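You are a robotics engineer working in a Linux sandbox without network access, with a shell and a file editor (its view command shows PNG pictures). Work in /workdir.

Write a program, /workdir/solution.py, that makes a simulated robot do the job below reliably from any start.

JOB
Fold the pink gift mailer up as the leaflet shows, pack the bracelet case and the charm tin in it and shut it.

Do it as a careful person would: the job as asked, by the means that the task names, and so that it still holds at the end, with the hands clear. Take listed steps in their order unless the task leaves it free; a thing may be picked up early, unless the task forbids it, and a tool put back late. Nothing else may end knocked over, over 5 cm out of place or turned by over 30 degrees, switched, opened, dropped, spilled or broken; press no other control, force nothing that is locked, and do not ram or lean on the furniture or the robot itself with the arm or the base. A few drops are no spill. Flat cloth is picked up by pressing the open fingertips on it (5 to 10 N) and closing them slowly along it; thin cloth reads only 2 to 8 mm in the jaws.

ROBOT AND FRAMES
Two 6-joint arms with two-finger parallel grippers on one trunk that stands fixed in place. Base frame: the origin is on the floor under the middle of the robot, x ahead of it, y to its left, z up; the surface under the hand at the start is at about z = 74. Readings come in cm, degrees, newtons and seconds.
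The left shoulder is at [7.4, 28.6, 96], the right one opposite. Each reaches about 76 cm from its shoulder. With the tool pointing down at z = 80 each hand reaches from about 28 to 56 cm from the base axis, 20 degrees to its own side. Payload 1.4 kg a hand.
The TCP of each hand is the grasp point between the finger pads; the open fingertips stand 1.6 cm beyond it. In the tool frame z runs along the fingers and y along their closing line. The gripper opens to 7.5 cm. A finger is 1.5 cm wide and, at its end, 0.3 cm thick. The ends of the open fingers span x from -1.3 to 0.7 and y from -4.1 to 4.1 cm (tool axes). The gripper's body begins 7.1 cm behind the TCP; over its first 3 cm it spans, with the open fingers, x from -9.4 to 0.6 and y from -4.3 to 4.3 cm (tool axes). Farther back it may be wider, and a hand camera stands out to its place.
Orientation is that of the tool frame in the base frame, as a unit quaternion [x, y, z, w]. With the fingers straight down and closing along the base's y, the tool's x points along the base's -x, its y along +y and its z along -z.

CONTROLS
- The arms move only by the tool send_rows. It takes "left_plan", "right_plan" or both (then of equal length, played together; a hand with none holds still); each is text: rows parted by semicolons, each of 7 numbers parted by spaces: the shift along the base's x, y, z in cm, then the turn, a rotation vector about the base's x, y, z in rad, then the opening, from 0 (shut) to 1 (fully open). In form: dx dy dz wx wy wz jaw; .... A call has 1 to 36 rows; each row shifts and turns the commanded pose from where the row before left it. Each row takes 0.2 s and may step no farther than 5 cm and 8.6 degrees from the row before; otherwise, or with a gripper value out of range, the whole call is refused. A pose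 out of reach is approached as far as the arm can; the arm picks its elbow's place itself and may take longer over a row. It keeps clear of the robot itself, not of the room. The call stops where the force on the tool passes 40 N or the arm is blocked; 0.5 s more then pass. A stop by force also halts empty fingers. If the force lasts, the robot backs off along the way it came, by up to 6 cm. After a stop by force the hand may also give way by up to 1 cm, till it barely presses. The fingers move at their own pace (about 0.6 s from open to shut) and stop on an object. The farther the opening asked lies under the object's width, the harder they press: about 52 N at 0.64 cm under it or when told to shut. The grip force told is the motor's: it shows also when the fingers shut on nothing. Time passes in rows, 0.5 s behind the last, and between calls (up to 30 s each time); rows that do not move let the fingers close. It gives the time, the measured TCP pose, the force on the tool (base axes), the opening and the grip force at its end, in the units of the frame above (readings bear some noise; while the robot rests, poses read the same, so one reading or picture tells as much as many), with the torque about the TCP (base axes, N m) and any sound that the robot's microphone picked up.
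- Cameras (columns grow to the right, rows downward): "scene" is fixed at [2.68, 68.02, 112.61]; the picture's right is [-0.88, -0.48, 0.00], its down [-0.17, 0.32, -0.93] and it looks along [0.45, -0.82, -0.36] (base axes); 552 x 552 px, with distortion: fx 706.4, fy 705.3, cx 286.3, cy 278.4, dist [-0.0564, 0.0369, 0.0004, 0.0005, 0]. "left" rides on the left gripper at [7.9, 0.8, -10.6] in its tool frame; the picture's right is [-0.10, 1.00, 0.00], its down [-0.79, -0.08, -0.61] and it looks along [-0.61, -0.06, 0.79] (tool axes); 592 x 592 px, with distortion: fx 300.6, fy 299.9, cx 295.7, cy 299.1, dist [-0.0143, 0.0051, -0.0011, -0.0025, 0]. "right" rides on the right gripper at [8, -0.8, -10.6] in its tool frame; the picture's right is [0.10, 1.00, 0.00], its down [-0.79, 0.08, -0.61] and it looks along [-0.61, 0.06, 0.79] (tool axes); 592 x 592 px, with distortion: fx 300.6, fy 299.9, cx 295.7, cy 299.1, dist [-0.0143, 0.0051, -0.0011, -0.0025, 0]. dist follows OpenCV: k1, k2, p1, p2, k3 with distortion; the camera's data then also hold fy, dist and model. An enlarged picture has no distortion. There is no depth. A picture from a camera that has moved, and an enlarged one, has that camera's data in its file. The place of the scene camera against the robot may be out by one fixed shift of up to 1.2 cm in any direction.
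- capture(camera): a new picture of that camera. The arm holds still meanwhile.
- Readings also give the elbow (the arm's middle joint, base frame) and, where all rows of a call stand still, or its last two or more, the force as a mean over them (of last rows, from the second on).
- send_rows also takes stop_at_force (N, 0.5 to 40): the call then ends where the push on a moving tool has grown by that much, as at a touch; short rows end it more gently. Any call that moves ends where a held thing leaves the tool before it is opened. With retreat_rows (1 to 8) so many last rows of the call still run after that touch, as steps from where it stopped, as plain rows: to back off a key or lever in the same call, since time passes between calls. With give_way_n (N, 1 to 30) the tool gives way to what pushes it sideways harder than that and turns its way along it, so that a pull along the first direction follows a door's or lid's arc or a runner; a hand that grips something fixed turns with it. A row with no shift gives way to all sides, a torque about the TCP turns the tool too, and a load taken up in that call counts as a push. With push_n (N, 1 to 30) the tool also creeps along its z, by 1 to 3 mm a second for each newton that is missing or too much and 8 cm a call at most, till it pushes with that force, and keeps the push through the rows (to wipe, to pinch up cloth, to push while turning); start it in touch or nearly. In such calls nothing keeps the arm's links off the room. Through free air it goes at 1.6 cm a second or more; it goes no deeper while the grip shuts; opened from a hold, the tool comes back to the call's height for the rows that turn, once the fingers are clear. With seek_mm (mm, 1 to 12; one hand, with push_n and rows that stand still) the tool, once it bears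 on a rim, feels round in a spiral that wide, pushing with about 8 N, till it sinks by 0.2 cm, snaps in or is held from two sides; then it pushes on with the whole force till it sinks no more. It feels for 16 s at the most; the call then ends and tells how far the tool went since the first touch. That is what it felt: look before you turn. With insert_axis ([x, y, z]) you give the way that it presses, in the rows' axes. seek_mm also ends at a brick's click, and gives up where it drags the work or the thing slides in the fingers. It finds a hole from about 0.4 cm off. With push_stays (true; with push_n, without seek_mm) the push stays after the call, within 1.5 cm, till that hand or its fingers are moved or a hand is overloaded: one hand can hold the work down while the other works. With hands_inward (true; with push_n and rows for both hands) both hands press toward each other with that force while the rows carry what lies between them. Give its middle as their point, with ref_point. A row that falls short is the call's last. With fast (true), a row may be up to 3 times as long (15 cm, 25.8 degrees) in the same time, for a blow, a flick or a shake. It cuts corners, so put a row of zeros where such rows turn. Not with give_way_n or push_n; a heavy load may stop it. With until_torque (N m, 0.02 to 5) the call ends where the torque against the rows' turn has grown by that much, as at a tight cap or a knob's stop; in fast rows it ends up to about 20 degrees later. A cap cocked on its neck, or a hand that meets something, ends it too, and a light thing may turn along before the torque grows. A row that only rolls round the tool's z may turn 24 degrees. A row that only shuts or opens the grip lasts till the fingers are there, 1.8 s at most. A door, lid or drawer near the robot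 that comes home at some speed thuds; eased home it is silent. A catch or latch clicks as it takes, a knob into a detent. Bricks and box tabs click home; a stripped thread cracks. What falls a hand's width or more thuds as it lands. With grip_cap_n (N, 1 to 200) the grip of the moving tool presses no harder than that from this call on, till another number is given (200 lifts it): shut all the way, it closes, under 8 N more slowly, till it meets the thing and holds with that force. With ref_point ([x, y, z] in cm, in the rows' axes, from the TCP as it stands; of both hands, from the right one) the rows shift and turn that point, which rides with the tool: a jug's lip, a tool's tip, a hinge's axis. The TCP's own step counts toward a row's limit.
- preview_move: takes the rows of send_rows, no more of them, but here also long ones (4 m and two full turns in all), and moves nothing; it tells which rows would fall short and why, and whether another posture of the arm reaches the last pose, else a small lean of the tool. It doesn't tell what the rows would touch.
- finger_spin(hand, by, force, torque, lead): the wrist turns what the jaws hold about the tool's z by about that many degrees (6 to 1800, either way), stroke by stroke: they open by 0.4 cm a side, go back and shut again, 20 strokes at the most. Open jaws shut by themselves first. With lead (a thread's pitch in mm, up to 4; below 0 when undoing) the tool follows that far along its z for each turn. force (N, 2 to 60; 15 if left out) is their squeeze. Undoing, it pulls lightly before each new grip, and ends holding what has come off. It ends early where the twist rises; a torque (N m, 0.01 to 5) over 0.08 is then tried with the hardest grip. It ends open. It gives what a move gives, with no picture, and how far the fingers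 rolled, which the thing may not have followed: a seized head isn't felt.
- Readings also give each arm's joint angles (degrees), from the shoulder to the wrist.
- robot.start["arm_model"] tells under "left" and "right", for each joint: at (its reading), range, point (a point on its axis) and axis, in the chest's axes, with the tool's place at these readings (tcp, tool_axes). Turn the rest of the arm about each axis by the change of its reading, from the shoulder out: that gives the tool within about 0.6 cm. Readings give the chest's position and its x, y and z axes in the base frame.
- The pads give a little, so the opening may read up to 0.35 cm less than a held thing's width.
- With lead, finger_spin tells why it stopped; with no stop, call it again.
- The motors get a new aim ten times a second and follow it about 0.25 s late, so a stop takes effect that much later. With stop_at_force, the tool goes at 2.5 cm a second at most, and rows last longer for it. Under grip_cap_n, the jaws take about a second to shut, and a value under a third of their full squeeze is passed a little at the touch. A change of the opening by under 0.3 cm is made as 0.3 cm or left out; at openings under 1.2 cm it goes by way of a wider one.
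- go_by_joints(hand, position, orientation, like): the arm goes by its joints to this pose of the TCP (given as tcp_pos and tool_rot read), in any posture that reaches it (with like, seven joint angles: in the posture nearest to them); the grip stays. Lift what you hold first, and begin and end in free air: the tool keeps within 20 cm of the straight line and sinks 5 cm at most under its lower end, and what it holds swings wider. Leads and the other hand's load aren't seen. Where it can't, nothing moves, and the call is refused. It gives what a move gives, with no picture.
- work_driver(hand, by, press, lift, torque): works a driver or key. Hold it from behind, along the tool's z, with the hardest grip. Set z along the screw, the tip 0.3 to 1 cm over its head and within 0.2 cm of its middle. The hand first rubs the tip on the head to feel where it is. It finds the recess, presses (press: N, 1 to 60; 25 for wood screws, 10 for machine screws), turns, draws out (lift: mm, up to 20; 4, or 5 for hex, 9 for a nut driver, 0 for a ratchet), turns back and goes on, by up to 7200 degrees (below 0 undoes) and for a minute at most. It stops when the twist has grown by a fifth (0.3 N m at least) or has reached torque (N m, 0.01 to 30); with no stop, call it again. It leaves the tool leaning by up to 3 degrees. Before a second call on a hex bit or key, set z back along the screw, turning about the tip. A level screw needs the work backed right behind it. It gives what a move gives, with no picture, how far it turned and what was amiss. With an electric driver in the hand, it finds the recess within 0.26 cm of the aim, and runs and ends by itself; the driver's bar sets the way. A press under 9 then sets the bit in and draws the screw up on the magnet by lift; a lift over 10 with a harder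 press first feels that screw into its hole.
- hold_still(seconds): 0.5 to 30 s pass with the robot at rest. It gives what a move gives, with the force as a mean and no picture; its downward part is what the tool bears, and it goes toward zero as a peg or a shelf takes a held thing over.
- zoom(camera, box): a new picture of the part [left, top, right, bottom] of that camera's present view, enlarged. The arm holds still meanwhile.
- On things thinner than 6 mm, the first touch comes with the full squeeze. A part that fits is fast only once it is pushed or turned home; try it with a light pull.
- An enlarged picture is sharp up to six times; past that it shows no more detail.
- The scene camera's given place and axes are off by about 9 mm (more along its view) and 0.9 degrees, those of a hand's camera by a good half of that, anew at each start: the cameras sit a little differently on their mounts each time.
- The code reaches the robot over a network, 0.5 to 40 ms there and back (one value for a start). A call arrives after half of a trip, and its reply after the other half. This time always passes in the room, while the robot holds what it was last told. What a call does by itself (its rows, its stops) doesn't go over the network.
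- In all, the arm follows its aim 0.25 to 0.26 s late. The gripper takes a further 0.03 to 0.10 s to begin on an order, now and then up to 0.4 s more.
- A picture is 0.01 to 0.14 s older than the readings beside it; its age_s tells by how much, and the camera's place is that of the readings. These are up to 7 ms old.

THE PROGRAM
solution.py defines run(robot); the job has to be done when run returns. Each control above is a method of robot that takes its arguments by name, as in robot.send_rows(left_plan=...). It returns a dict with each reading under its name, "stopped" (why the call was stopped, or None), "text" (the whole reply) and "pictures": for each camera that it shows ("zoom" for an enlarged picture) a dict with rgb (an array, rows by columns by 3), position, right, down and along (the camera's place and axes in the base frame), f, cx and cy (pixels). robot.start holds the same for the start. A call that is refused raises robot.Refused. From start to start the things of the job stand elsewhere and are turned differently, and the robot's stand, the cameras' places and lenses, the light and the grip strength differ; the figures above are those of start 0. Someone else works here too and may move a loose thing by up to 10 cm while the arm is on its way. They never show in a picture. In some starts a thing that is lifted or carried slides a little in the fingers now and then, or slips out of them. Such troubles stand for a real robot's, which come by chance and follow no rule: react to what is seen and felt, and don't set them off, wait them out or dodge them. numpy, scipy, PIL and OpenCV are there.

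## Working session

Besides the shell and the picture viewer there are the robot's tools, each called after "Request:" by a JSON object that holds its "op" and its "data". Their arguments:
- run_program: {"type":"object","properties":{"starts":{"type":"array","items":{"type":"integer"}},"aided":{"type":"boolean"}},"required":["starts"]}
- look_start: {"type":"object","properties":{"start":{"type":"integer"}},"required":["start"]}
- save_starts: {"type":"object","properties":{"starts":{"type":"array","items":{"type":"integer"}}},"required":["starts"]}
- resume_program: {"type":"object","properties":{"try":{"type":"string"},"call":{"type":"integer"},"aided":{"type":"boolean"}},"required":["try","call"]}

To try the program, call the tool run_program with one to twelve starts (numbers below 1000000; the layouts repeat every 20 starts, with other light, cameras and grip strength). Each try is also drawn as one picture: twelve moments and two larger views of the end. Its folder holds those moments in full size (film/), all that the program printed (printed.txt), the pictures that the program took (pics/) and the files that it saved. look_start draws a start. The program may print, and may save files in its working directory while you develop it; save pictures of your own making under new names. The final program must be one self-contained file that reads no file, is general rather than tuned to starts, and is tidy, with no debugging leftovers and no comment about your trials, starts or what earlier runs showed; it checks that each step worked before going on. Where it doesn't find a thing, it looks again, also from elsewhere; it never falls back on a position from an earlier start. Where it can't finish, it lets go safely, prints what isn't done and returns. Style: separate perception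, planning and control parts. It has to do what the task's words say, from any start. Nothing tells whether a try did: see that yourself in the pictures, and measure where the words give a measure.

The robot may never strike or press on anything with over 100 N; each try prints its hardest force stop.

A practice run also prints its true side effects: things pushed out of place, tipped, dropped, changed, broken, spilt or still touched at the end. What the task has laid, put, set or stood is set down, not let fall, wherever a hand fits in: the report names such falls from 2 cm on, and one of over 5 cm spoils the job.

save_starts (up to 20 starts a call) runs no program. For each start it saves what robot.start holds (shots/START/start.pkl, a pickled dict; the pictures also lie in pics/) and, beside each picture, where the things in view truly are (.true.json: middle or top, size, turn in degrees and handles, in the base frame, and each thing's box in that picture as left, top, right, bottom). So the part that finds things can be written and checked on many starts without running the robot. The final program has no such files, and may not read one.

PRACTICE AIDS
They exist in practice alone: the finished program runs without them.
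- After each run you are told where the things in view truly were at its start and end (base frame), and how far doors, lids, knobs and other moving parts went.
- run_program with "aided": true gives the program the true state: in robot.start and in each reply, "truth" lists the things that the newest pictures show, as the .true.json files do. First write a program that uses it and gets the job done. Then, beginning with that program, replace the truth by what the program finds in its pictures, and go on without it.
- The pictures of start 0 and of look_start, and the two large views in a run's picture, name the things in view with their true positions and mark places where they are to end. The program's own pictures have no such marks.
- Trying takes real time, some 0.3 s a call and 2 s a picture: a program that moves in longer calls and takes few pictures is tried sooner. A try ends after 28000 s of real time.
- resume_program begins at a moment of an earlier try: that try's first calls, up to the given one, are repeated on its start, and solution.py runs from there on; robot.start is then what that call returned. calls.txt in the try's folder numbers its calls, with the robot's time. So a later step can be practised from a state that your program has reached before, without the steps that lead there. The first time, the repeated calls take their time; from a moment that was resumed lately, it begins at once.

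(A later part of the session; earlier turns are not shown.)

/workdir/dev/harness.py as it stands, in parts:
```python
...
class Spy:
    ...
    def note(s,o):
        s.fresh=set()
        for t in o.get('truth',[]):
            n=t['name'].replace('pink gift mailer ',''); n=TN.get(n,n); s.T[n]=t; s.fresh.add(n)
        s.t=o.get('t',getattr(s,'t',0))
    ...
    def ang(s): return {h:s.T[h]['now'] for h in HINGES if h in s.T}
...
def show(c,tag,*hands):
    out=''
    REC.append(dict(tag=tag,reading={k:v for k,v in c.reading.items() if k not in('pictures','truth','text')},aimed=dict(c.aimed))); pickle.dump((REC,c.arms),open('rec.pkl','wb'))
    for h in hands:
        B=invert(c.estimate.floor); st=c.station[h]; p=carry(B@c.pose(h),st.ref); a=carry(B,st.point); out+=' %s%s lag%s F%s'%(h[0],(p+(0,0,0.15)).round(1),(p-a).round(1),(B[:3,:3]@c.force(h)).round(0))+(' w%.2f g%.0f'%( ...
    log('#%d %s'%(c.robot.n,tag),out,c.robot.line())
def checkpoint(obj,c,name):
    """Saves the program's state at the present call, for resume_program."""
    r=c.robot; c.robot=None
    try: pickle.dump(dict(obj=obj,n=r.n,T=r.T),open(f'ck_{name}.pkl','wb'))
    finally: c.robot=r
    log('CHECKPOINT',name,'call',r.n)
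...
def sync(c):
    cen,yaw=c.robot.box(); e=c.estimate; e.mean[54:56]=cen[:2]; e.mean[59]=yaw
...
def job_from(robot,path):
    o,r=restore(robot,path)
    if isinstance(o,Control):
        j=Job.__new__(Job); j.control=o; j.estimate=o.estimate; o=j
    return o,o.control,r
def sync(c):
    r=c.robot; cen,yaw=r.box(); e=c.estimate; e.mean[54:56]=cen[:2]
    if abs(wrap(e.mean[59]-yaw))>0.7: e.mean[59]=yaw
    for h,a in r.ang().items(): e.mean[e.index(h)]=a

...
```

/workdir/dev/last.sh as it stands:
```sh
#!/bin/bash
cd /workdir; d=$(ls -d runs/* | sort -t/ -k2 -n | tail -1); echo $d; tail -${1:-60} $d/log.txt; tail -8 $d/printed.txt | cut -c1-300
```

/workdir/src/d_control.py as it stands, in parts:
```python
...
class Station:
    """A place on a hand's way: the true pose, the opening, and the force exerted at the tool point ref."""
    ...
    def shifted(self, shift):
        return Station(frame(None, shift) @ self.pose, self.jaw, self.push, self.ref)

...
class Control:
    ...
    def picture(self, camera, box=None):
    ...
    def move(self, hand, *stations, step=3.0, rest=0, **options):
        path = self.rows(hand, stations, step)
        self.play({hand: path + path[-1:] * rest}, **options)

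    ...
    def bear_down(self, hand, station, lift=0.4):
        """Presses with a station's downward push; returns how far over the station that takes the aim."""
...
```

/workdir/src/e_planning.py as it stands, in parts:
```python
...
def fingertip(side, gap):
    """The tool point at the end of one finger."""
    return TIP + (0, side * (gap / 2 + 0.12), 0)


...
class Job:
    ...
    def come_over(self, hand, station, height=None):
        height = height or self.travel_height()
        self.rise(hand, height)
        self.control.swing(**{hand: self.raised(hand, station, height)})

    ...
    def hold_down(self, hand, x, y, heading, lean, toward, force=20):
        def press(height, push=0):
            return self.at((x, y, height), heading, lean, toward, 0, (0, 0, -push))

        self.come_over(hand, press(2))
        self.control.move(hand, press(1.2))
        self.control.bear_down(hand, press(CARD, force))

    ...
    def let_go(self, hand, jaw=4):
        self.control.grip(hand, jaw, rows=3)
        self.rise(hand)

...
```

```bash
cd /workdir; dev/last.sh; cat src/c_perception.py
```

```text
runs/030_start14
#143 start  box 39.4 3.6 74.1 y-1 t0 | I=9 fS=80 fFE=86 fBE=83 nS=80 nFE=88 nBE=82
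#145 start  | 
#150 hold  r[-0.5 -4.9  0.2] lag[-0.5 -0.9 -0.8] F[ 1. -1. 19.] | 
#151 held  | 
#154 under[-0. -1. 19.]  l[-0.2 18.9  0.9] lag[-0.2  0.9 -0.7] F[ 4. 10. -3.] | R=2 I=13
#155 roll (35, 38)[ 0. -0. 19.]  l[-0.  15.   7.7] lag[-0.   0.6 -0.5] F[ 6.  4. -3.] | F=32 R=11 I=23
#156 roll (56, 75)[-1. -1. 18.]  l[0.  8.2 9.2] lag[0.  0.2 0. ] F[-1.  2.  2.] w5.75 g0 | F=79 R=7 I=18 fFE=87
#157 roll (60, 95)[-2. -3. 19.]  l[-0.2  6.4  8.2] lag[-0.2 -0.1  0.4] F[5. 3. 0.] w4.95 g0 | F=92 R=9 I=19 fFE=103 nFE=102
#158 roll (62, 110)[-4. -3. 18.]  l[-0.2  5.6  7.5] lag[-0.2 -0.5  0.9] F[-4.  4.  6.] w4.58 g0 | F=94 R=22 I=25 fS=79 fFE=117 nFE=118
#159 roll (62, 120)[-3. -2. 18.]  l[-0.2  5.3  7. ] lag[-0.2 -0.8  1.1] F[-3.  2.  6.] w4.20 g2 | R=35 fFE=116 nS=79
#160 roll (63, 130)[-3. -3. 18.]  l[-0.2  5.1  6.6] lag[-0.2 -1.   1.4] F[-4.  3.  9.] w3.73 g2 | R=47 fFE=113
#161 roll (64, 140)[-3. -1. 18.]  l[-0.3  5.1  6.5] lag[-0.3 -1.2  1.9] F[-1.  7. 15.] w3.25 g1 | R=49 fFE=115 nFE=120
#162 roll (70, 138)[-2. -2. 18.]  l[-0.3  4.9  6.4] lag[-0.3 -0.9  1.9] F[-2.  9. 20.] w3.25 g1 | R=50 fFE=116
#163 roll (76, 140)[-2. -1. 18.]  l[-0.4  4.8  6.3] lag[-0.4 -0.6  2.1] F[ 2. 13. 28.] w3.23 g0 | 
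#164 roll (80, 148)[-1. -2. 18.]  l[-0.7  5.   5.7] lag[-0.7 -0.4  2.2] F[ 2. 13. 32.] w2.92 g0 | R=52 fFE=117
  STOP 165 stopped in row 2 (left hand): the force on the tool passed its limit at 41 N (the readings [3.9, 3.6, 14.7] [-0.4, -0.8, 6.7]
    self.play({hand: path + path[-1:] * rest}, **options)
    ~~~~~~~~~^^^^^^^^^^^^^^^^^^^^^^^^^^^^^^^^^^^^^^^^^^^^
  File "/workdir/dev/harness.py", line 85, in _spy_play
    _play(self,paths,**kw)
    ~~~~~^^^^^^^^^^^^^^^^^
  File "/workdir/src/d_control.py", line 138, in play
    raise Trouble(f"a move was cut short: {fault}")
harness.Trouble: a move was cut short: stopped in row 2 (left hand): the force on the tool passed its limit at 41 N (the readings are from after the stop); the commanded pose is now the measured one

# =============================================================================
# Perception
# =============================================================================

class Picture:
    """A camera picture with its lens and the pose that the readings give it."""

    def __init__(self, data, camera, joints=None, tool=None):
        self.rgb = data["rgb"]
        self.camera, self.joints, self.tool = camera, joints, tool
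        self.focal = vec(data["f"], data.get("fy", data["f"]))
        self.centre = vec(data["cx"], data["cy"])
        self.dist = np.array(data.get("dist", np.zeros(5)), float)
        self.pose = frame(square_up(np.array([data["right"], data["down"], data["along"]]).T),
                          data["position"])
        self.size = vec(self.rgb.shape[1], self.rgb.shape[0])

    def project(self, pose, points):
        local = carry(invert(pose), points)
        flat = local[..., :2] / np.maximum(local[..., 2:], 0.5)
        x, y = np.clip(flat[..., 0], -2, 2), np.clip(flat[..., 1], -2, 2)
        k1, k2, p1, p2, k3 = self.dist
        r = x * x + y * y
        gain = 1 + r * (k1 + r * (k2 + r * k3))
        bent = np.stack([x * gain + 2 * p1 * x * y + p2 * (r + 2 * x * x),
                         y * gain + p1 * (r + 2 * y * y) + 2 * p2 * x * y], -1)
        return np.where(local[..., 2:] > 0.5, bent * self.focal + self.centre, -1e4)

    def rays(self, pose, pixels):
        lens = np.array([[self.focal[0], 0, self.centre[0]], [0, self.focal[1], self.centre[1]], [0, 0, 1]])
        flat = cv2.undistortPoints(np.array(pixels, float).reshape(-1, 1, 2), lens, self.dist)[:, 0]
        return np.c_[flat, np.ones(len(flat))] @ pose[:3, :3].T

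    def on_plane(self, pose, pixels, height):
        rays = self.rays(pose, pixels)
        return pose[:3, 3] + rays * ((height - pose[2, 3]) / np.minimum(rays[:, 2:], -1e-3))

    def inside(self, pixels, border=0):
        return ((pixels >= border) & (pixels <= self.size - 1 - border)).all(-1)


def sample(image, pixels):
    return map_coordinates(image, [pixels[..., 1], pixels[..., 0]], order=1, mode="nearest")


def pinkness(rgb):
    rgb = rgb.astype(np.float32)
    return rgb[..., 0] + rgb[..., 2] - 2 * rgb[..., 1]


FINGER_MARK = vec(0.6, 0.1, 1.37)


def find_fingertip(picture, near):
    """The pixel of the dark fingertip that reaches up to about this pixel."""
    scale = picture.focal[0] / 300
    corner = np.maximum(near - scale * vec(36, 32), 0).astype(int)
    end = (near + scale * vec(36, 48)).astype(int)
    grey = picture.rgb[corner[1]:end[1], corner[0]:end[0]].max(2).astype(np.float32)
    grey = cv2.GaussianBlur(grey, (0, 0), 0.4 * scale)
    dark, light = np.percentile(grey[-int(10 * scale):], 15), np.percentile(grey[:int(14 * scale)], 30)
    count, labels, stats, _ = cv2.connectedComponentsWithStats((grey < (dark + light) / 2).astype(np.uint8))
    rooted = [i for i in range(1, count) if stats[i, 1] + stats[i, 3] == len(grey) and stats[i, 1] > 0]
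    if not rooted or light - dark < 35:
        return None
    rows, columns = np.nonzero(labels == max(rooted, key=lambda i: stats[i, 4]))
    top = rows < rows.min() + 5 * scale
    if np.ptp(columns[top]) > 14 * scale:
        return None
    return corner + vec(columns[top].mean(), rows[top].mean())


def edge_samples(spacing=0.4):
    """Points along the cut edges of each panel, with their outward normals."""
    names, points, normals = [], [], []
    for name, panel in PANELS.items():
        others = [p.outline for n, p in PANELS.items() if n != name]
        for ring in [panel.outline] + panel.holes:
            for a, b in zip(ring, np.roll(ring, -1, 0)):
                length = np.linalg.norm(b - a)
                along = (b - a) / length
                normal = vec(along[1], -along[0])
                for s in np.arange(0.3, length - 0.25, spacing):
                    point = a + along * s
                    beyond = tuple(float(v) for v in point + 0.06 * normal)
                    if all(cv2.pointPolygonTest(o, beyond, False) < 0 for o in others):
                        names.append(name)
                        points.append(vec(*point, 0))
                        normals.append(vec(*normal, 0))
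    return np.array(names), np.array(points), np.array(normals)


EDGE_PANEL, EDGE_POINT, EDGE_NORMAL = edge_samples()
FINGER_HULL = np.array([(0.75, -0.1, 1.7), (-0.5, -0.1, 1.7), (0.75, 0.4, 1.7), (-0.5, 0.4, 1.7),
                        (0.8, 3.4, -7.1), (0.8, -0.1, -7.1), (-9.4, 3.4, -7.1), (-9.4, -0.1, -7.1)])


class Estimate:
    """Gaussian belief over the arms' errors, the mailer's pose and its hinge angles."""

    ARM_SPREAD = np.r_[[0.5, 0.7, 1.0, 2.5, 2.5, 2.5],      # joint offsets
                       [0.0, 0.04, 0.06, 0.35, 0.35, 0.3],   # sag per N m
                       [0.9, 0.9, 0.5, 0.6, 0.6, 0.5],       # place of the shoulder
                       [0.45, 0.45, 0.45, 0.4, 0.4, 0.4]]    # place of the camera
    ARM_MEAN = np.r_[np.zeros(6), [0.0, 0.04, 0.03, 0.6, 0.8, 0.3], np.zeros(12)]
    ARM = {"left": slice(0, 24), "right": slice(24, 48)}
    SCENE, POSE, ANGLES, JITTER = slice(48, 54), slice(54, 60), slice(60, 74), slice(74, 80)

    def __init__(self, arms):
        self.arms = arms
        self.mean = np.r_[self.ARM_MEAN, self.ARM_MEAN, np.zeros(6),
                          [0, 0, TABLE + CARD / 2, 0, 0, 0], np.zeros(14 + 6)]
        spread = np.r_[self.ARM_SPREAD, self.ARM_SPREAD, [1.0, 1.0, 1.0, 0.8, 0.8, 0.8],
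                       [5, 5, 0.001, 0.01, 0.01, 10], np.full(14, 0.1), np.ones(6)]
        self.cov = np.diag(spread ** 2 + 1e-8)

    # ---- what the belief says

    @property
    def floor(self):
        x, y, z, roll, pitch, yaw = self.mean[self.POSE]
        return frame(turn(vec(roll, pitch, 0), 1.0) @ turn(EZ, yaw), (x, y, z))

    @property
    def angles(self):
        return dict(zip(HINGES, self.mean[self.ANGLES]))

    def frames(self):
        return panel_frames(self.floor, self.angles)

    def index(self, hinge):
        return self.ANGLES.start + HINGES.index(hinge)

    def spread(self, hinge):
        return np.sqrt(self.cov[self.index(hinge), self.index(hinge)])

    def sag(self, hand):
        """How far each link bends beyond its motor, degrees per N m."""
        return np.maximum(self.mean[self.ARM[hand]][6:12], 0)

    def arm_errors(self, hand, joints, errors=None):
        """The joints' offsets and the shoulder's displacement at these joint angles."""
        errors = self.mean[self.ARM[hand]] if errors is None else errors
        arm = self.arms[hand]
        return (errors[:6] + errors[6:12] * arm.gravity(joints),
                small_frame(errors[12:15], errors[15:18], arm.points[0]))

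    def correction(self, hand, joints, errors=None):
        """Takes a pose that rides on the hand from where it is read to where it is."""
        offsets, shoulder = self.arm_errors(hand, joints, errors)
        arm = self.arms[hand]
        return shoulder @ arm.chain(joints + offsets)[0] @ invert(arm.chain(joints)[0])

    def camera(self, picture, state=None):
        state = self.mean if state is None else state
        if picture.camera == "scene":
            return picture.pose @ small_frame(state[self.SCENE][:3], state[self.SCENE][3:])
        errors, jitter = state[self.ARM[picture.camera]], state[self.JITTER]
        return (self.correction(picture.camera, picture.joints, errors) @ picture.tool
                @ small_frame(jitter[:3], jitter[3:], vec(-4.3, 0, -12))
                @ self.mounted(picture, errors))

    @staticmethod
    def mounted(picture, errors):
        """The camera's pose in its tool's frame."""
        return invert(picture.tool) @ picture.pose @ small_frame(errors[18:21], errors[21:24])

    # ---- changing it

    def reset(self, index, value, spread):
        self.mean[index] = value
        self.cov[index, :] = self.cov[:, index] = 0
        self.cov[index, index] = spread ** 2

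    def expect(self, hinge, angle, spread):
        self.reset(self.index(hinge), angle, spread)

    def loosen(self, shift, yaw):
        """The mailer may have slid by about this much."""
        for offset, spread in ((0, shift), (1, shift), (5, yaw)):
            self.cov[self.POSE.start + offset, self.POSE.start + offset] += spread ** 2

    def see_fingertips(self, picture, opening):
        """Ties the camera's mount to the fingertips that it shows."""
        part = self.ARM[picture.camera]
        marks = np.array([FINGER_MARK * (1, s, 1) + (0, s * opening / 2, 0) for s in (1, -1)])
        found = [find_fingertip(picture, p) for p in picture.project(self.mounted(picture, self.mean[part]), marks)]
        if any(f is None for f in found):
            return False

        def pixels(state):
            return picture.project(self.mounted(picture, state[part]), marks).ravel()

        state = self.mean.copy()
        for _ in range(4):
            slope = np.array([(pixels(state + 1e-3 * e) - pixels(state)) / 1e-3 for e in np.eye(len(state))]).T
            miss = np.ravel(found) - pixels(state) + slope @ (state - self.mean)
            variance = slope @ self.cov @ slope.T + np.eye(4) * (0.4 * picture.focal[0] / 300) ** 2
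            gain = self.cov @ slope.T @ np.linalg.inv(variance)
            state = self.mean + gain @ miss
        if miss @ np.linalg.solve(variance, miss) > 25:
            return False
        self.mean, self.cov = state, self.cov - gain @ slope @ self.cov
        return True

    def camera_slopes(self, picture):
        """How the camera shifts and turns (base axes, cm and rad) with each number of the state."""
        base = self.camera(picture)
        slopes = np.zeros((6, len(self.mean)))
        parts = [self.SCENE] if picture.camera == "scene" else [self.ARM[picture.camera], self.JITTER]
        for i in np.r_[tuple(parts)]:
            state = self.mean.copy()
            state[i] += 1e-3
            moved = self.camera(picture, state)
            slopes[:, i] = np.r_[moved[:3, 3] - base[:3, 3], turn_vector(moved[:3, :3] @ base[:3, :3].T)] / 1e-3
        return slopes

    def edge_slopes(self, picture, camera, camera_slopes, frames, names, points, normals):
        """How far each edge point moves along its picture normal with each number of the state."""
        pixels = picture.project(camera, points)
        pull = np.stack([((picture.project(camera, points + 1e-3 * e) - pixels) * normals).sum(1) / 1e-3
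                         for e in np.eye(3)], 1)
        slopes = -np.c_[pull, np.cross(points - camera[:3, 3], pull)] @ camera_slopes
        slopes[:, self.POSE] = np.c_[pull, np.radians(np.cross(points - frames["floor"][:3, 3], pull))]
        for hinge in HINGES:
            rides = np.isin(names, [n for n in HINGES if hinge in hinge_chain(n)])
            pivot, axis = carry(frames[hinge], PANELS[hinge].pivot), frames[hinge][:3, :3] @ PANELS[hinge].axis
            slopes[rides, self.index(hinge)] = np.radians(np.cross(points[rides] - pivot, pull[rides]) @ axis)
        return slopes

    def see_flat(self, picture, opening):
        for i, spread in zip(np.r_[self.JITTER], [0.04] * 3 + [0.15] * 3):
            self.reset(i, 0.0, spread)
        prior, information = self.mean.copy(), np.linalg.inv(self.cov)
        image = cv2.GaussianBlur(pinkness(picture.rgb), (0, 0), 0.7)
        mask = np.zeros(image.shape, np.uint8)
        mount = self.mounted(picture, self.mean[self.ARM[picture.camera]])
        for s in (1, -1):
            hull = picture.project(mount, FINGER_HULL * (1, s, 1) + (0, s * opening / 2, 0))
            cv2.fillConvexPoly(mask, cv2.convexHull(hull.astype(np.int32)), 1)
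        mask[420:] = 1
        mask = cv2.dilate(mask, np.ones((9, 9))).astype(np.float32)
        camera_slopes = self.camera_slopes(picture)
        cov = self.cov
        outer = np.array([n != "floor" and not (8.5 < abs(p[0]) < 9.1 and abs(p[1]) < 13.4)
                          for n, p in zip(EDGE_PANEL, EDGE_POINT)])
        for reach in (40, 40, 30, 20, 12, 8, 5, 4, 3, 3):
            camera, frames = self.camera(picture), self.frames()
            points = carry(frames["floor"], EDGE_POINT + EZ * CARD / 2)
            out = EDGE_NORMAL @ frames["floor"][:3, :3].T
            pixels = picture.project(camera, points)
            along = unit(picture.project(camera, points + 0.05 * np.cross(EZ, out)) - pixels)
            normals = along[:, ::-1] * (1, -1)
            normals *= np.sign(((picture.project(camera, points + 0.05 * out) - pixels) * normals).sum(1))[:, None]
            steps = np.arange(-reach - 1, reach + 1.1, 0.5)
            profile = sample(image, pixels[:, None] + steps[None, :, None] * normals[:, None])
            drop = profile[:, :-2] - profile[:, 2:]
            best = np.clip(drop.argmax(1), 1, drop.shape[1] - 2)
            a, b, c = (drop[np.arange(len(best)), best + k] for k in (-1, 0, 1))
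            offset = steps[best + 1] + 0.5 * np.clip(0.5 * (a - c) / (a - 2 * b + c - 1e-6), -1, 1)
            good = (picture.inside(pixels, 4) & (b > 12) & (np.abs(offset) < reach) & (sample(mask, pixels) < 0.5)
                    & (sample(mask, pixels + offset[:, None] * normals) < 0.5) & (outer | (reach < 4)))
            slopes = self.edge_slopes(picture, camera, camera_slopes, frames, EDGE_PANEL, points, normals)
            start, scale = self.mean.copy(), max(reach / 4, 0.6)
            for _ in range(4):
                miss = offset - slopes @ (self.mean - start)
                weight = 0.2 * good / (scale ** 2 + miss ** 2)
                cov = np.linalg.inv(information + slopes.T @ (slopes * weight[:, None]))
                self.mean = self.mean + cov @ (slopes.T @ (weight * miss) - information @ (self.mean - prior))
        self.cov = cov
        return int((good & (np.abs(miss) < 1.2)).sum()), int(good.sum())
```

View /workdir/runs/030_start14/film.png

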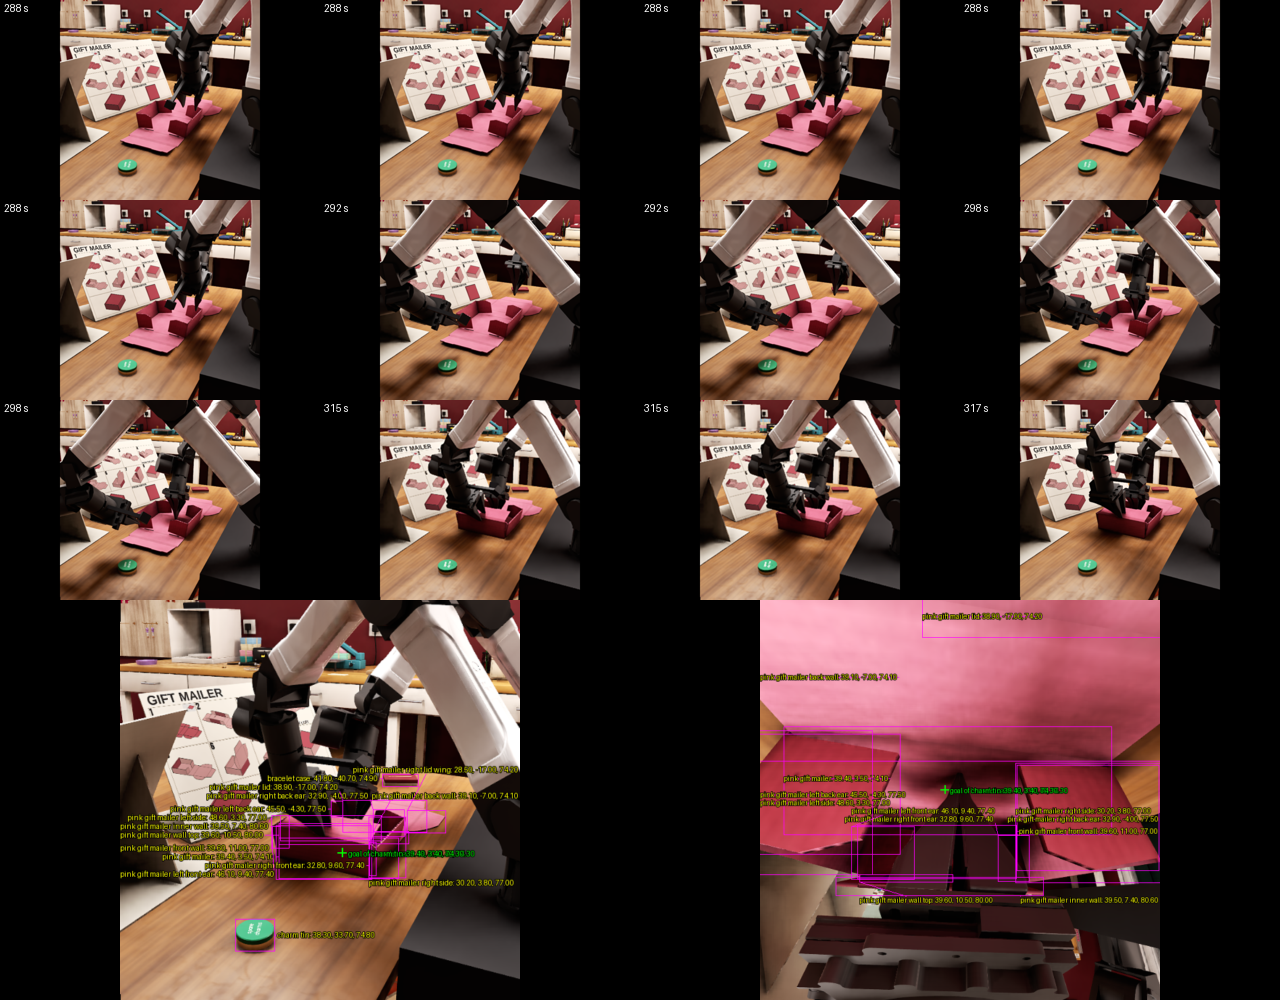

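```bash
cd /workdir; ls runs; grep -h -i "over\|S=1[23]" runs/01[0-9]*/log.txt runs/02[0-3]*/log.txt | cut -c1-220 | head -50; echo; cat runs/029*/log.txt | cut -c1-200
```

```text
002_start15
003_start7
004_start14
005_start14
006_start14
007_start14
008_start14
009_start14
010_start14
011_start14
012_start14
013_start14
014_start14
015_start14
016_start14
017_start14
018_start14
019_start14
020_start14
021_start14
022_start14
023_start14
024_start14
025_start14
026_start14
027_start14
028_start14
029_start14
030_start14
#43 phi12  l tip[10.82  3.09  0.33] lag[-0.35  0.09  1.41] F[ 0. -2. 21.] w6.72 g12 box 37.9 3.8 74.1 y-2 t0 | fS=12
#40 regrip  l tip[ 8.79  5.33 -0.01] lag[ 0.64 -0.17 -0.16] F[-2.  0. 14.] w6.95 g0 box 38.2 3.9 74.2 y-3 t0 | fS=12
#54 push150  l tip[5.56 5.93 2.93] lag[ 0.87 -0.07  0.19] F[ 7. -0.  3.] box 38.0 3.9 74.1 y-2 t0 | fS=136 fFE=-3 fBE=-3 nBE=1
#56 push150  l tip[5.5  5.98 2.93] lag[ 0.8  -0.02  0.19] F[7. 0. 4.] box 38.0 3.9 74.1 y-2 t0 | fS=137 fFE=-4 fBE=-4 nBE=1
#57 held10  box 38.0 3.9 74.1 y-2 t0 | fS=137 fFE=-4 fBE=-4 nBE=1
#59 push170  l tip[6.13 5.7  1.98] lag[ 2.13 -0.3   0.75] F[ 3.  3. 10.] box 38.0 3.9 74.1 y-2 t0 | fS=138 fFE=-6 fBE=-6 nBE=1
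#64 over  l tip[5.8  5.55 3.15] lag[ 0.41  0.05 -0.44] F[6. 0. 3.] box 38.1 3.8 74.1 y-3 t0 | I=9 fS=136 fFE=-3 fBE=-3 nS=10
#73 over  l tip[-5.41  5.45  3.77] lag[-0.02 -0.05  0.19] F[-6.  1.  4.] box 38.2 3.9 74.1 y-3 t0 | I=9 fS=80 fFE=-1 fBE=-1 nS=134

#143 start  box 39.4 3.6 74.1 y-1 t0 | I=9 fS=80 fFE=86 fBE=83 nS=80 nFE=88 nBE=82
#145 start  | 
#150 hold  r[-0.5 -4.9  0.2] lag[-0.5 -0.9 -0.8] F[-3. -3. 17.] | 
#151 held  | 
#154 under[-2. -2. 18.]  l[-0.  17.9  0.4] lag[-0.   0.6 -0.6] F[ 5.  9. -3.] | R=4 I=16
#155 up (50, 27)[-1. -1. 17.]  l[ 0.1 13.1  7.4] lag[ 0.1  0.5 -0.6] F[ 4.  4. -3.] | F=44 R=9 I=19
#156 up (78, 40)[-1. -2. 17.]  l[0.  7.9 8.7] lag[ 0.   0.3 -0.5] F[ 3.  3. -3.] | F=82 R=6 I=16 fFE=88
#158 roll (78, 60)[-1. -0. 16.]  l[0.1 6.4 9. ] lag[ 0.1 -0.2  0.4] F[-1.  0.  4.] w4.70 g0 | F=91 R=7 fFE=92 nFE=92
#159 roll (78, 90)[-2. -1. 16.]  l[0.1 4.9 8.2] lag[ 0.1 -0.7  1. ] F[2. 1. 2.] w5.03 g1 | F=93 R=22 I=27 fFE=107 nFE=106
#160 roll (78, 105)[-2. -1. 17.]  l[0.1 4.5 7.3] lag[ 0.1 -0.9  0.9] F[-0.  1.  4.] w4.47 g2 | R=39 fFE=105 nFE=105
#161 roll (79, 120)[-1. -2. 17.]  l[0.1 4.5 6.8] lag[ 0.1 -0.8  1.3] F[-3.  5. 11.] w3.95 g1 | R=41 I=35 fFE=103 nFE=103
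#162 roll (81, 135)[-1. -2. 16.]  l[0.  4.5 6.2] lag[ 0.  -0.9  1.6] F[ 0.  9. 20.] w3.17 g1 | R=31 I=58 fFE=101 nFE=101
#163 roll (84, 150)[-1. -0. 16.]  l[-0.2  4.8  5.8] lag[-0.2 -0.8  1.9] F[ 0. 10. 28.] w2.85 g14 | F=92 R=21 I=75 fFE=99 nFE=99
#164 roll (87, 165)[-2. -2. 16.]  l[-0.3  5.4  5.2] lag[-0.3 -0.7  2. ] F[ 1.  8. 31.] w2.50 g36 | R=5 I=97 fFE=95 nFE=95
#165 roll (90, 180)[-1. -0. 16.]  l[-0.3  5.8  5. ] lag[-0.3 -0.8  2.1] F[ 0.  6. 34.] w2.40 g30 | I=103 fFE=93 nS=81 nFE=93
#166 pinch[-1. -1. 17.]  l[-0.2  6.3  4.6] lag[-0.2 -0.4  1.7] F[ 3.  1. 29.] w1.82 g31 | F=90 R=20 I=113 fS=84 fFE=90 nS=84 nFE=90
#169 free[-2. -1. 17.]  l[0.5 6.4 9.1] lag[ 0.5 -0.2 -0.2] F[ 1. -0. -2.] w3.02 g0 | F=52 R=18 I=69 fS=81 fFE=86 nS=80 nFE=88
#171 end  | 
CHECKPOINT front call 171
```

```bash
cd /workdir; cat dev/mock.py; cat > solution.py <<'EOF'
import sys,re; sys.path.insert(0,'/workdir/dev')
from harness import *
def run(robot):
    j,c,r=job_from(robot,'/workdir/runs/026_start14/ck_ears.pkl')
    def look(t): c.picture('scene'); sync(c); show(c,t)
    look('start')
    j.come_over('left',j.at((0,21,9),0,52,90,0)); look('start')
    j.hold_down('right',0,-4,90,28,-90,17); look('held')
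    h='left'
    def finger(y,z,lean,gap=0.0,sq=0.0): return j.at((0,y,z),0,lean,90,gap-sq,ref=fingertip(-1,gap))
    j.come_over(h,finger(21.5,2,48)); c.move(h,finger(21.5,2,48),grip_cap_n=60)
    c.move(h,finger(20.5,0.5,48),finger(18.8,0.5,48),finger(18.0,1.6,48),step=0.6)
    c.move(h,finger(16,5.5,48),finger(12.5,8.2,48),finger(9,9.3,48,3),step=0.8); j.note('up',h)
    checkpoint(j,c,'up')
    y,z=9,9.3
    def servo(zs,lean,gap,Ft):
        nonlocal y,z
        for z in zs:
            F=r.ang()['front']; y+=np.clip((F-Ft)*0.12,-0.5,0.5)
            c.move(h,finger(y,z,lean,gap),step=0.7); j.note('y%.1f z%.1f'%(y,z),h)
    for y,z in ((7.3,9.2),(6.2,8.7),(5.5,8.0)):
        c.move(h,finger(y,z,42,5.5),step=0.7); j.note('y%.1f z%.1f'%(y,z),h)
    servo((7.3,6.7,6.2,5.8),32,5.8,87)
    servo((5.4,5.1,4.8,4.5),25,5.5,87)
    servo((4.2,3.9,3.6,3.3,3.0),15,4.5,87)
    c.move(h,finger(y,2.6,5,3),step=0.7); j.note('low',h)
    c.move(h,finger(6.8,2.3,0,1,1),step=0.7,rest=5); j.note('pinch',h)
    j.let_go(h,3); j.note('free',h)
EOF
python3 dev/mock.py 14 runs/026_start14/ck_ears.pkl | tail -5
```

```text
"""Dry run of solution.py on a purely kinematic robot (blank pictures): catches crashes and reach faults."""
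import sys,os,pickle,json,runpy
sys.path.insert(0,'/workdir/dev')
from harness import *
from clear import *
CONTROL=[None]
_play=Control.play
def play(self,*a,**k): CONTROL[0]=self; return _play(self,*a,**k)
Control.play=play
class Mock:
    class Refused(Exception): pass
    def __init__(s,i,ck=None):
        s.start=pickle.load(open(f'/workdir/shots/{i}/start.pkl','rb')); T={}
        for c in ['scene','left','right']:
            for t in json.load(open(f'/workdir/shots/{i}/pics/000_{c}.true.json'))['things']: T[t['name']]=t
        s.start['truth']=list(T.values()); s.cur={k:v for k,v in s.start.items() if k!='pictures'}
        s.arms={h:Arm(s.start['arm_model'][h],np.array(s.start['chest position'])) for h in HANDS}
        s.mount={h:invert(s.pose(h))@Picture(s.start['pictures'][h],h).pose for h in HANDS}
        if ck:
            s.start['truth']=[]
            o=pickle.load(open(ck,'rb'))['obj']; c=getattr(o,'control',o); s.cur={k:v for k,v in c.reading.items() if k not in('pictures','truth')}
        s.cur['text']=''; s.cur['stopped']=None; s.P={h:s.pose(h) for h in HANDS}
    def pose(s,h): return frame(Rotation.from_quat(s.cur[h+'_tool_rot']).as_matrix(),s.cur[h+'_tcp_pos'])
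    def send_rows(s,left_plan=None,right_plan=None,**kw):
        s.cur=dict(s.cur); s.k=getattr(s,'k',0)+1
        R={h:np.array([[float(v) for v in r.split()] for r in pl.split(';')]) for h,pl in (('left',left_plan),('right',right_plan)) if pl}
        q={h:np.array(s.cur[h+'_joint angles'])[JOINTS] for h in HANDS}; n=len(next(iter(R.values()))); assert n<=36; G=[]
        for k in range(n):
            for h in R:
                r=R[h][k]; assert np.linalg.norm(r[:3])<=5 and np.degrees(np.linalg.norm(r[3:6]))<=8.6 and 0<=r[6]<=1,r
                s.P[h]=frame(cv2.Rodrigues(r[3:6])[0]@s.P[h][:3,:3],s.P[h][:3,3]+r[:3]); q[h],_=s.arms[h].solve(s.P[h],q[h],0)
            C={h:s.arms[h].chain(q[h]) for h in HANDS}
            G.append((hand_gap(C['left'],C['right']),min(body_gap(C[h]) for h in R),min(np.vstack(hull(C[h][0],0)[1:])[:,2].min() for h in R)-TABLE))
        G=np.min(G,0)
        if (G<(2.0,2.0,0.7)).any():
            fr=[f for f in traceback.extract_stack() if 'planning' in f.filename or 'solution' in f.filename]
            print('CLOSE call',s.k,list(R),'hands %.1f body %.1f table %.1f'%tuple(G),' > '.join('%s:%d'%(f.name,f.lineno) for f in fr))
        for h in R:
            s.cur[h+'_tcp_pos']=s.P[h][:3,3].tolist(); s.cur[h+'_tool_rot']=Rotation.from_matrix(s.P[h][:3,:3]).as_quat().tolist()
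            s.cur[h+'_joint angles']=np.insert(q[h],2,0).tolist(); s.cur[h+'_grip_width']=R[h][-1,6]*7.5
            s.cur.pop(h+'_mean force',None); s.cur[h+'_force']=list(-CONTROL[0].station[h].push)
        s.cur['t']+=0.2*n+0.5
        return s.cur
    def hold_still(s,seconds): return s.cur
    def capture(s,camera):
        p=dict(s.start['pictures'][camera]); p['rgb']=p['rgb']*0+100
        if camera!='scene':
            T=s.P[camera]@s.mount[camera]; p.update(position=T[:3,3],right=T[:3,0],down=T[:3,1],along=T[:3,2])
        return dict(text='',stopped=None,pictures={camera:p,'zoom':p})
    def zoom(s,camera,box): return s.capture(camera)
if __name__=='__main__':
    sys.argv[2:]=[os.path.abspath(a) for a in sys.argv[2:]]; os.makedirs('/tmp/mock',exist_ok=True); os.chdir('/tmp/mock')
    runpy.run_path('/workdir/solution.py')['run'](Mock(int(sys.argv[1]),sys.argv[2] if len(sys.argv)>2 else None)); print('mock ok')
CLOSE call 25 ['left'] hands 0.9 body 22.3 table 10.0 run:26
CLOSE call 26 ['left'] hands 1.3 body 22.3 table 10.6 run:27
mock ok
```

```bash
cd /workdir; sed -i "s/j.hold_down('right',0,-4,90,28,-90,17)/j.hold_down('right',0,-4.5,90,34,-90,17)/" solution.py; python3 dev/mock.py 14 runs/026_start14/ck_ears.pkl | tail -5
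```

```text
mock ok
```

Request:
{"op": "resume_program", "data": {"try": "026_start14", "call": 142, "aided": true}}

```text
start 14: the program ran to its end; ended at 325 s after 32 calls; force stops 0; side effects: gift mailer is still touched; gift mailer inner is still touched; picture: runs/031_start14/film.png
truly, at the start (base frame, cm): pink gift mailer middle [38.2, 3.9, 74.1], turned 177.0 degrees; bracelet case middle [41.8, -40.7, 74.9], turned 24.0 degrees; pink gift mailer inside top [38.2, 3.7, 74.3], turned 177.0 degrees; charm tin middle [38.3, 33.7, 74.8], turned -66.0 degrees; pink gift mailer wall top middle [38.8, 17.6, 74.1], turned to -0.0 degrees (shut 90.0, open 0.0); pink gift mailer front wall middle [38.7, 14.4, 74.1], turned to -0.0 degrees (shut 90.0, open 0.0); pink gift mailer inner wall middle [38.9, 20.7, 74.1], turned to -0.0 degrees (shut 90.0, open 0.0); pink gift mailer right front ear middle [27.2, 14.6, 74.1], turned to -0.0 degrees (shut 90.0, open 0.0); pink gift mailer left front ear middle [50.1, 13.6, 74.1], turned to -0.0 degrees (shut 90.0, open 0.0); pink gift mailer right lid wing middle [26.8, -16.5, 74.1], turned to 0.0 degrees (shut 90.0, open 0.0); pink gift mailer right side middle [26.7, 4.4, 74.1], turned to -0.0 degrees (shut 90.0, open 0.0); pink gift mailer lid middle [37.2, -16.6, 74.1], turned to 0.0 degrees (shut 90.0, open 0.0); pink gift mailer right back ear middle [26.2, -5.9, 74.1], turned to 0.0 degrees (shut 90.0, open 0.0); pink gift mailer back wall middle [37.7, -6.7, 74.1], turned to -0.0 degrees (shut 90.0, open 0.0); pink gift mailer lid flap middle [36.8, -26.2, 74.1], turned to 0.0 degrees (shut 90.0, open 0.0); pink gift mailer left side middle [49.7, 3.3, 74.1], turned to -0.0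 degrees (shut 90.0, open 0.0)
truly, at the end (base frame, cm): pink gift mailer middle [39.4, 3.6, 74.1], turned 179.0 degrees; bracelet case middle [41.8, -40.7, 74.9], turned 24.0 degrees; pink gift mailer inside top [39.4, 3.4, 74.3], turned 179.0 degrees; charm tin middle [38.3, 33.7, 74.8], turned -66.0 degrees; pink gift mailer inner wall middle [39.5, 9.6, 83.1], turned to 12.5 degrees (shut 90.0, open 0.0); pink gift mailer wall top middle [39.6, 10.8, 80.2], turned to 7.3 degrees (shut 90.0, open 0.0); pink gift mailer back wall middle [39.1, -7.0, 74.2], turned to 0.2 degrees (shut 90.0, open 0.0); pink gift mailer right back ear middle [32.2, -4.0, 77.9], turned to 81.5 degrees (shut 90.0, open 0.0); pink gift mailer front wall middle [39.6, 11.0, 77.0], turned to 93.7 degrees (shut 90.0, open 0.0); pink gift mailer left back ear middle [46.3, -4.3, 77.9], turned to 82.8 degrees (shut 90.0, open 0.0); pink gift mailer left front ear middle [46.6, 10.3, 77.9], turned to 98.9 degrees (shut 90.0, open 0.0); pink gift mailer right front ear middle [32.6, 10.6, 77.9], turned to 99.4 degrees (shut 90.0, open 0.0); pink gift mailer right side middle [29.7, 3.8, 76.8], turned to 68.4 degrees (shut 90.0, open 0.0); pink gift mailer left side middle [49.2, 3.3, 76.8], turned to 67.1 degrees (shut 90.0, open 0.0); pink gift mailer lid middle [38.9, -16.9, 74.2], turned to -0.2 degrees (shut 90.0, open 0.0); pink gift mailer right lid wing middle [28.5, -17.0, 74.2], turned to 0.3 degrees (shut 90.0, open 0.0)
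truly, parts that move: pink gift mailer wall top turns from 90 (shut) to 0 (open) degrees: -0 at the start, -0 to 18.8 on the way, 7.3 at the end; pink gift mailer front wall turns from 90 (shut) to 0 (open) degrees: -0 at the start, -0 to 104.3 on the way, 93.7 at the end; pink gift mailer inner wall turns from 90 (shut) to 0 (open) degrees: -0 at the start, -0 to 26.3 on the way, 12.5 at the end; pink gift mailer right front ear turns from 90 (shut) to 0 (open) degrees: -0 at the start, -0 to 145.7 on the way, 99.4 at the end; pink gift mailer left front ear turns from 90 (shut) to 0 (open) degrees: -0 at the start, -0 to 140.1 on the way, 98.9 at the end; pink gift mailer right lid wing turns from 90 (shut) to 0 (open) degrees: 0 at the start, 0 to 0.3 on the way, 0.3 at the end; pink gift mailer right side turns from 90 (shut) to 0 (open) degrees: -0 at the start, -0 to 79.7 on the way, 68.4 at the end; pink gift mailer lid turns from 90 (shut) to 0 (open) degrees: 0 at the start, -0.2 to 0 on the way, -0.2 at the end
```

```bash
cd /workdir; dev/last.sh
```

```text
runs/031_start14
#143 start  box 39.4 3.6 74.1 y-1 t0 | I=9 fS=80 fFE=86 fBE=83 nS=80 nFE=88 nBE=82
#145 start  | 
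#150 held  | 
#154 up[ 0. -2. 20.]  l[-0.   9.2  9. ] lag[-0.   0.2 -0.3] F[ 6.  3. -2.] w2.98 g0 | F=73 R=7 I=18
CHECKPOINT up call 154
#155 y7.3 z9.2[-0. -2. 20.]  l[-0.   7.2  9.4] lag[-0.  -0.1  0.2] F[ 0.  1. -2.] w5.55 g0 | F=86 fFE=89
#156 y6.2 z8.7[-0. -3. 19.]  l[-0.1  6.2  9. ] lag[-0.1  0.   0.3] F[1. 3. 2.] w5.53 g0 | F=91 R=8 fFE=95 nFE=95
#157 y5.5 z8.0[ 0. -3. 19.]  l[-0.1  5.4  8.6] lag[-0.1 -0.1  0.6] F[-0.  3.  6.] w5.55 g0 | F=93 R=13 I=24 fFE=106 nFE=106
#158 y6.0 z7.3[-0. -2. 19.]  l[-0.1  5.2  8.3] lag[-0.1 -0.8  1. ] F[1. 2. 3.] w5.88 g1 | R=18 I=26 fFE=109 nFE=109
#159 y6.5 z6.7[ 1. -3. 19.]  l[-0.   5.5  8. ] lag[-0.  -1.   1.3] F[ 0. -0.  8.] w5.88 g2 | fFE=107 nFE=107
#160 y7.0 z6.2[-1. -3. 21.]  l[-0.   5.9  7.8] lag[-0.  -1.1  1.6] F[-0.  1.  8.] w5.88 g2 | R=19 fS=79 fFE=104 nFE=105
#161 y7.5 z5.8[-0. -3. 19.]  l[-0.   6.6  7.2] lag[-0.  -0.9  1.4] F[-1.  1.  9.] w5.88 g1 | R=17 I=22 fFE=106 nFE=106
#162 y8.0 z5.4[-0. -4. 19.]  l[0.  6.8 6.9] lag[ 0.  -1.2  1.5] F[1. 4. 8.] w5.60 g1 | F=94 I=21 fFE=114 nFE=114
#163 y8.5 z5.1[ 0. -3. 20.]  l[0.1 7.6 6.3] lag[ 0.1 -0.9  1.2] F[ 0.  2. 10.] w5.60 g1 | F=92 R=7 I=12 fFE=100 nS=79 nFE=100
#164 y9.0 z4.8[ 0. -4. 20.]  l[0.1 7.9 6.2] lag[ 0.1 -1.1  1.4] F[ 0.  1. 11.] w5.60 g2 | F=90 fFE=90 nFE=90
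#165 y9.3 z4.5[ 0. -2. 19.]  l[0.  8.  6.2] lag[ 0.  -1.3  1.7] F[-0. -0. 13.] w5.60 g2 | 
#166 y9.6 z4.2[ 0. -2. 19.]  l[0.1 9.3 4.6] lag[ 0.1 -0.3  0.4] F[-5.  2.  2.] w4.50 g0 | F=75 R=6 fFE=86 nFE=88
#167 y9.1 z3.9[-0. -3. 19.]  l[-0.   9.1  4.2] lag[-0.   0.   0.3] F[-6.  3.  2.] w4.50 g0 | R=7
#168 y8.6 z3.6[-1. -1. 19.]  l[-0.1  8.8  3.9] lag[-0.1  0.1  0.3] F[-4.  4.  2.] w4.50 g0 | F=79
#169 y8.1 z3.3[-0. -2. 19.]  l[-0.1  8.3  3.5] lag[-0.1  0.2  0.2] F[-4.  3.  3.] w4.50 g0 | F=84 R=6 fFE=88
#170 y7.7 z3.0[-0. -2. 20.]  l[-0.2  8.   3.3] lag[-0.2  0.3  0.3] F[-6.  4.  3.] w4.47 g0 | F=86
#171 low[-2. -2. 20.]  l[0.1 7.9 3. ] lag[0.1 0.2 0.4] F[-6.  4.  3.] w2.95 g0 | F=93 fFE=102 nFE=102
#172 pinch[-0. -2. 20.]  l[0.2 7.5 2.7] lag[0.2 0.7 0.4] F[-5.  7.  5.] | F=95 R=12 I=16 fS=78 fFE=115 nFE=115
#174 free[-1. -2. 20.]  l[0.5 7.2 9.1] lag[ 0.5  0.4 -0.2] F[ 2.  2. -2.] w3.00 g0 | R=7 I=12 fS=67 fFE=99 nS=68 nFE=99
```

```bash
cd /workdir; cat > solution.py <<'EOF'
import sys,re; sys.path.insert(0,'/workdir/dev')
from harness import *
def run(robot):
    j,c,r=job_from(robot,'/workdir/runs/026_start14/ck_ears.pkl')
    def look(t): c.picture('scene'); sync(c); show(c,t)
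    look('start')
    j.come_over('left',j.at((0,21,9),0,52,90,0)); look('start')
    def grip(x,z,jaw,push=0): return j.at((-x,-2.5,z),90,32,-90,jaw,(0,0,-push))
    j.come_over('right',grip(9.3,8,4)); c.move('right',grip(9.3,1.6,4),step=2,grip_cap_n=40)
    c.move('right',grip(8.65,1.3,0),rest=5); show(c,'grip','right')
    c.bear_down('right',grip(8.65,0.3,0,15)); show(c,'down','right'); look('held')
    h='left'
    def finger(y,z,lean,gap=0.0,sq=0.0): return j.at((0,y,z),0,lean,90,gap-sq,ref=fingertip(-1,gap))
    j.come_over(h,finger(21.5,2,48)); c.move(h,finger(21.5,2,48),grip_cap_n=60)
    c.move(h,finger(20.5,0.5,48),finger(18.8,0.5,48),finger(18.0,1.6,48),step=0.6); j.note('under',h)
    c.move(h,finger(16.6,5.7,48),finger(13,8.8,48),finger(9,10.2,48,3),step=0.8); j.note('up',h)
    checkpoint(j,c,'up')
    def arc(slope,extra=0.0,sq=0):
        lean=np.interp(slope,(130,180,270),(48,30,0)); rad=4.3
        cen=vec(np.interp(slope,(180,270),(7.3,7.0)),np.interp(slope,(180,270),(6.3,5.85)))
        spot=cen+rad*vec(cos(slope),sin(slope))+0.3*vec(sin(slope),-cos(slope))
        gap=(7.95-spot[0])/cos(lean)-0.24+extra
        return finger(*spot,lean,np.clip(gap,3 if slope<180 else 0,7.5),sq)
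    for s in (115,130,145,160,172,182,190,197,204):
        c.move(h,arc(s,0.8),step=0.7); j.note('arc%d'%s,h)
    checkpoint(j,c,'stall')
    if r.ang()['far side']<86:
        c.move('right',grip(8.65,1.3,0)); c.grip('right',3,rows=4); j.note('released',h)
        c.move('right',grip(8.65,8.5,3),step=2)
        def push(x,z): return j.at((x,-3,z),90,32,-90,0)
        c.move('right',push(11.5,8.5),push(11.5,4.0),step=2.5)
        for x in (10,9.3,8.7,8.2):
            c.move('right',push(x,4.0),step=0.6); show(c,'push%.1f'%x,'right','left')
    for s in (215,228,242,256,270):
        c.move(h,arc(s),step=0.7); j.note('arc%d'%s,h)
    c.move(h,arc(270,0,1.0),rest=5); j.note('pinch',h)
    j.let_go(h,3); j.note('free',h)
    j.let_go('right',4); look('end')
    checkpoint(j,c,'front')
EOF
python3 dev/mock.py 14 runs/026_start14/ck_ears.pkl | tail -15
```

```text
CLOSE call 30 ['left'] hands 1.7 body 22.4 table 9.8 run:35
CLOSE call 31 ['left'] hands 0.6 body 22.4 table 10.0 run:35
CLOSE call 32 ['left'] hands 0.6 body 22.4 table 9.9 run:36
CLOSE call 33 ['left'] hands 0.6 body 22.4 table 9.9 run:37 > let_go:159
CLOSE call 34 ['left'] hands 1.7 body 22.4 table 12.6 run:37 > let_go:160 > rise:66
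CLOSE call 36 ['right'] hands 1.7 body 23.3 table 9.6 run:38 > let_go:160 > rise:66
mock ok
```

```bash
cd /workdir; python3 - <<'EOF'
s=open('solution.py').read()
s=s.replace("""        c.move(h,arc(s),step=0.7); j.note('arc%d'%s,h)
    c.move(h,arc(270""","""        c.move(h,arc(s),step=0.7); j.note('arc%d'%s,h)
        if s==242:
            st=c.station['right']; c.move('right',Station(st.pose,3).shifted(0.8*EZ),rest=3); c.move('right',c.station['right'].shifted(vec(0,-5,9))); j.note('right off',h)
    c.move(h,arc(270""")
s=s.replace("j.let_go('right',4); look('end')","look('end')")
open('solution.py','w').write(s)
EOF
python3 dev/mock.py 14 runs/026_start14/ck_ears.pkl | tail -15
```

```text
mock ok
```

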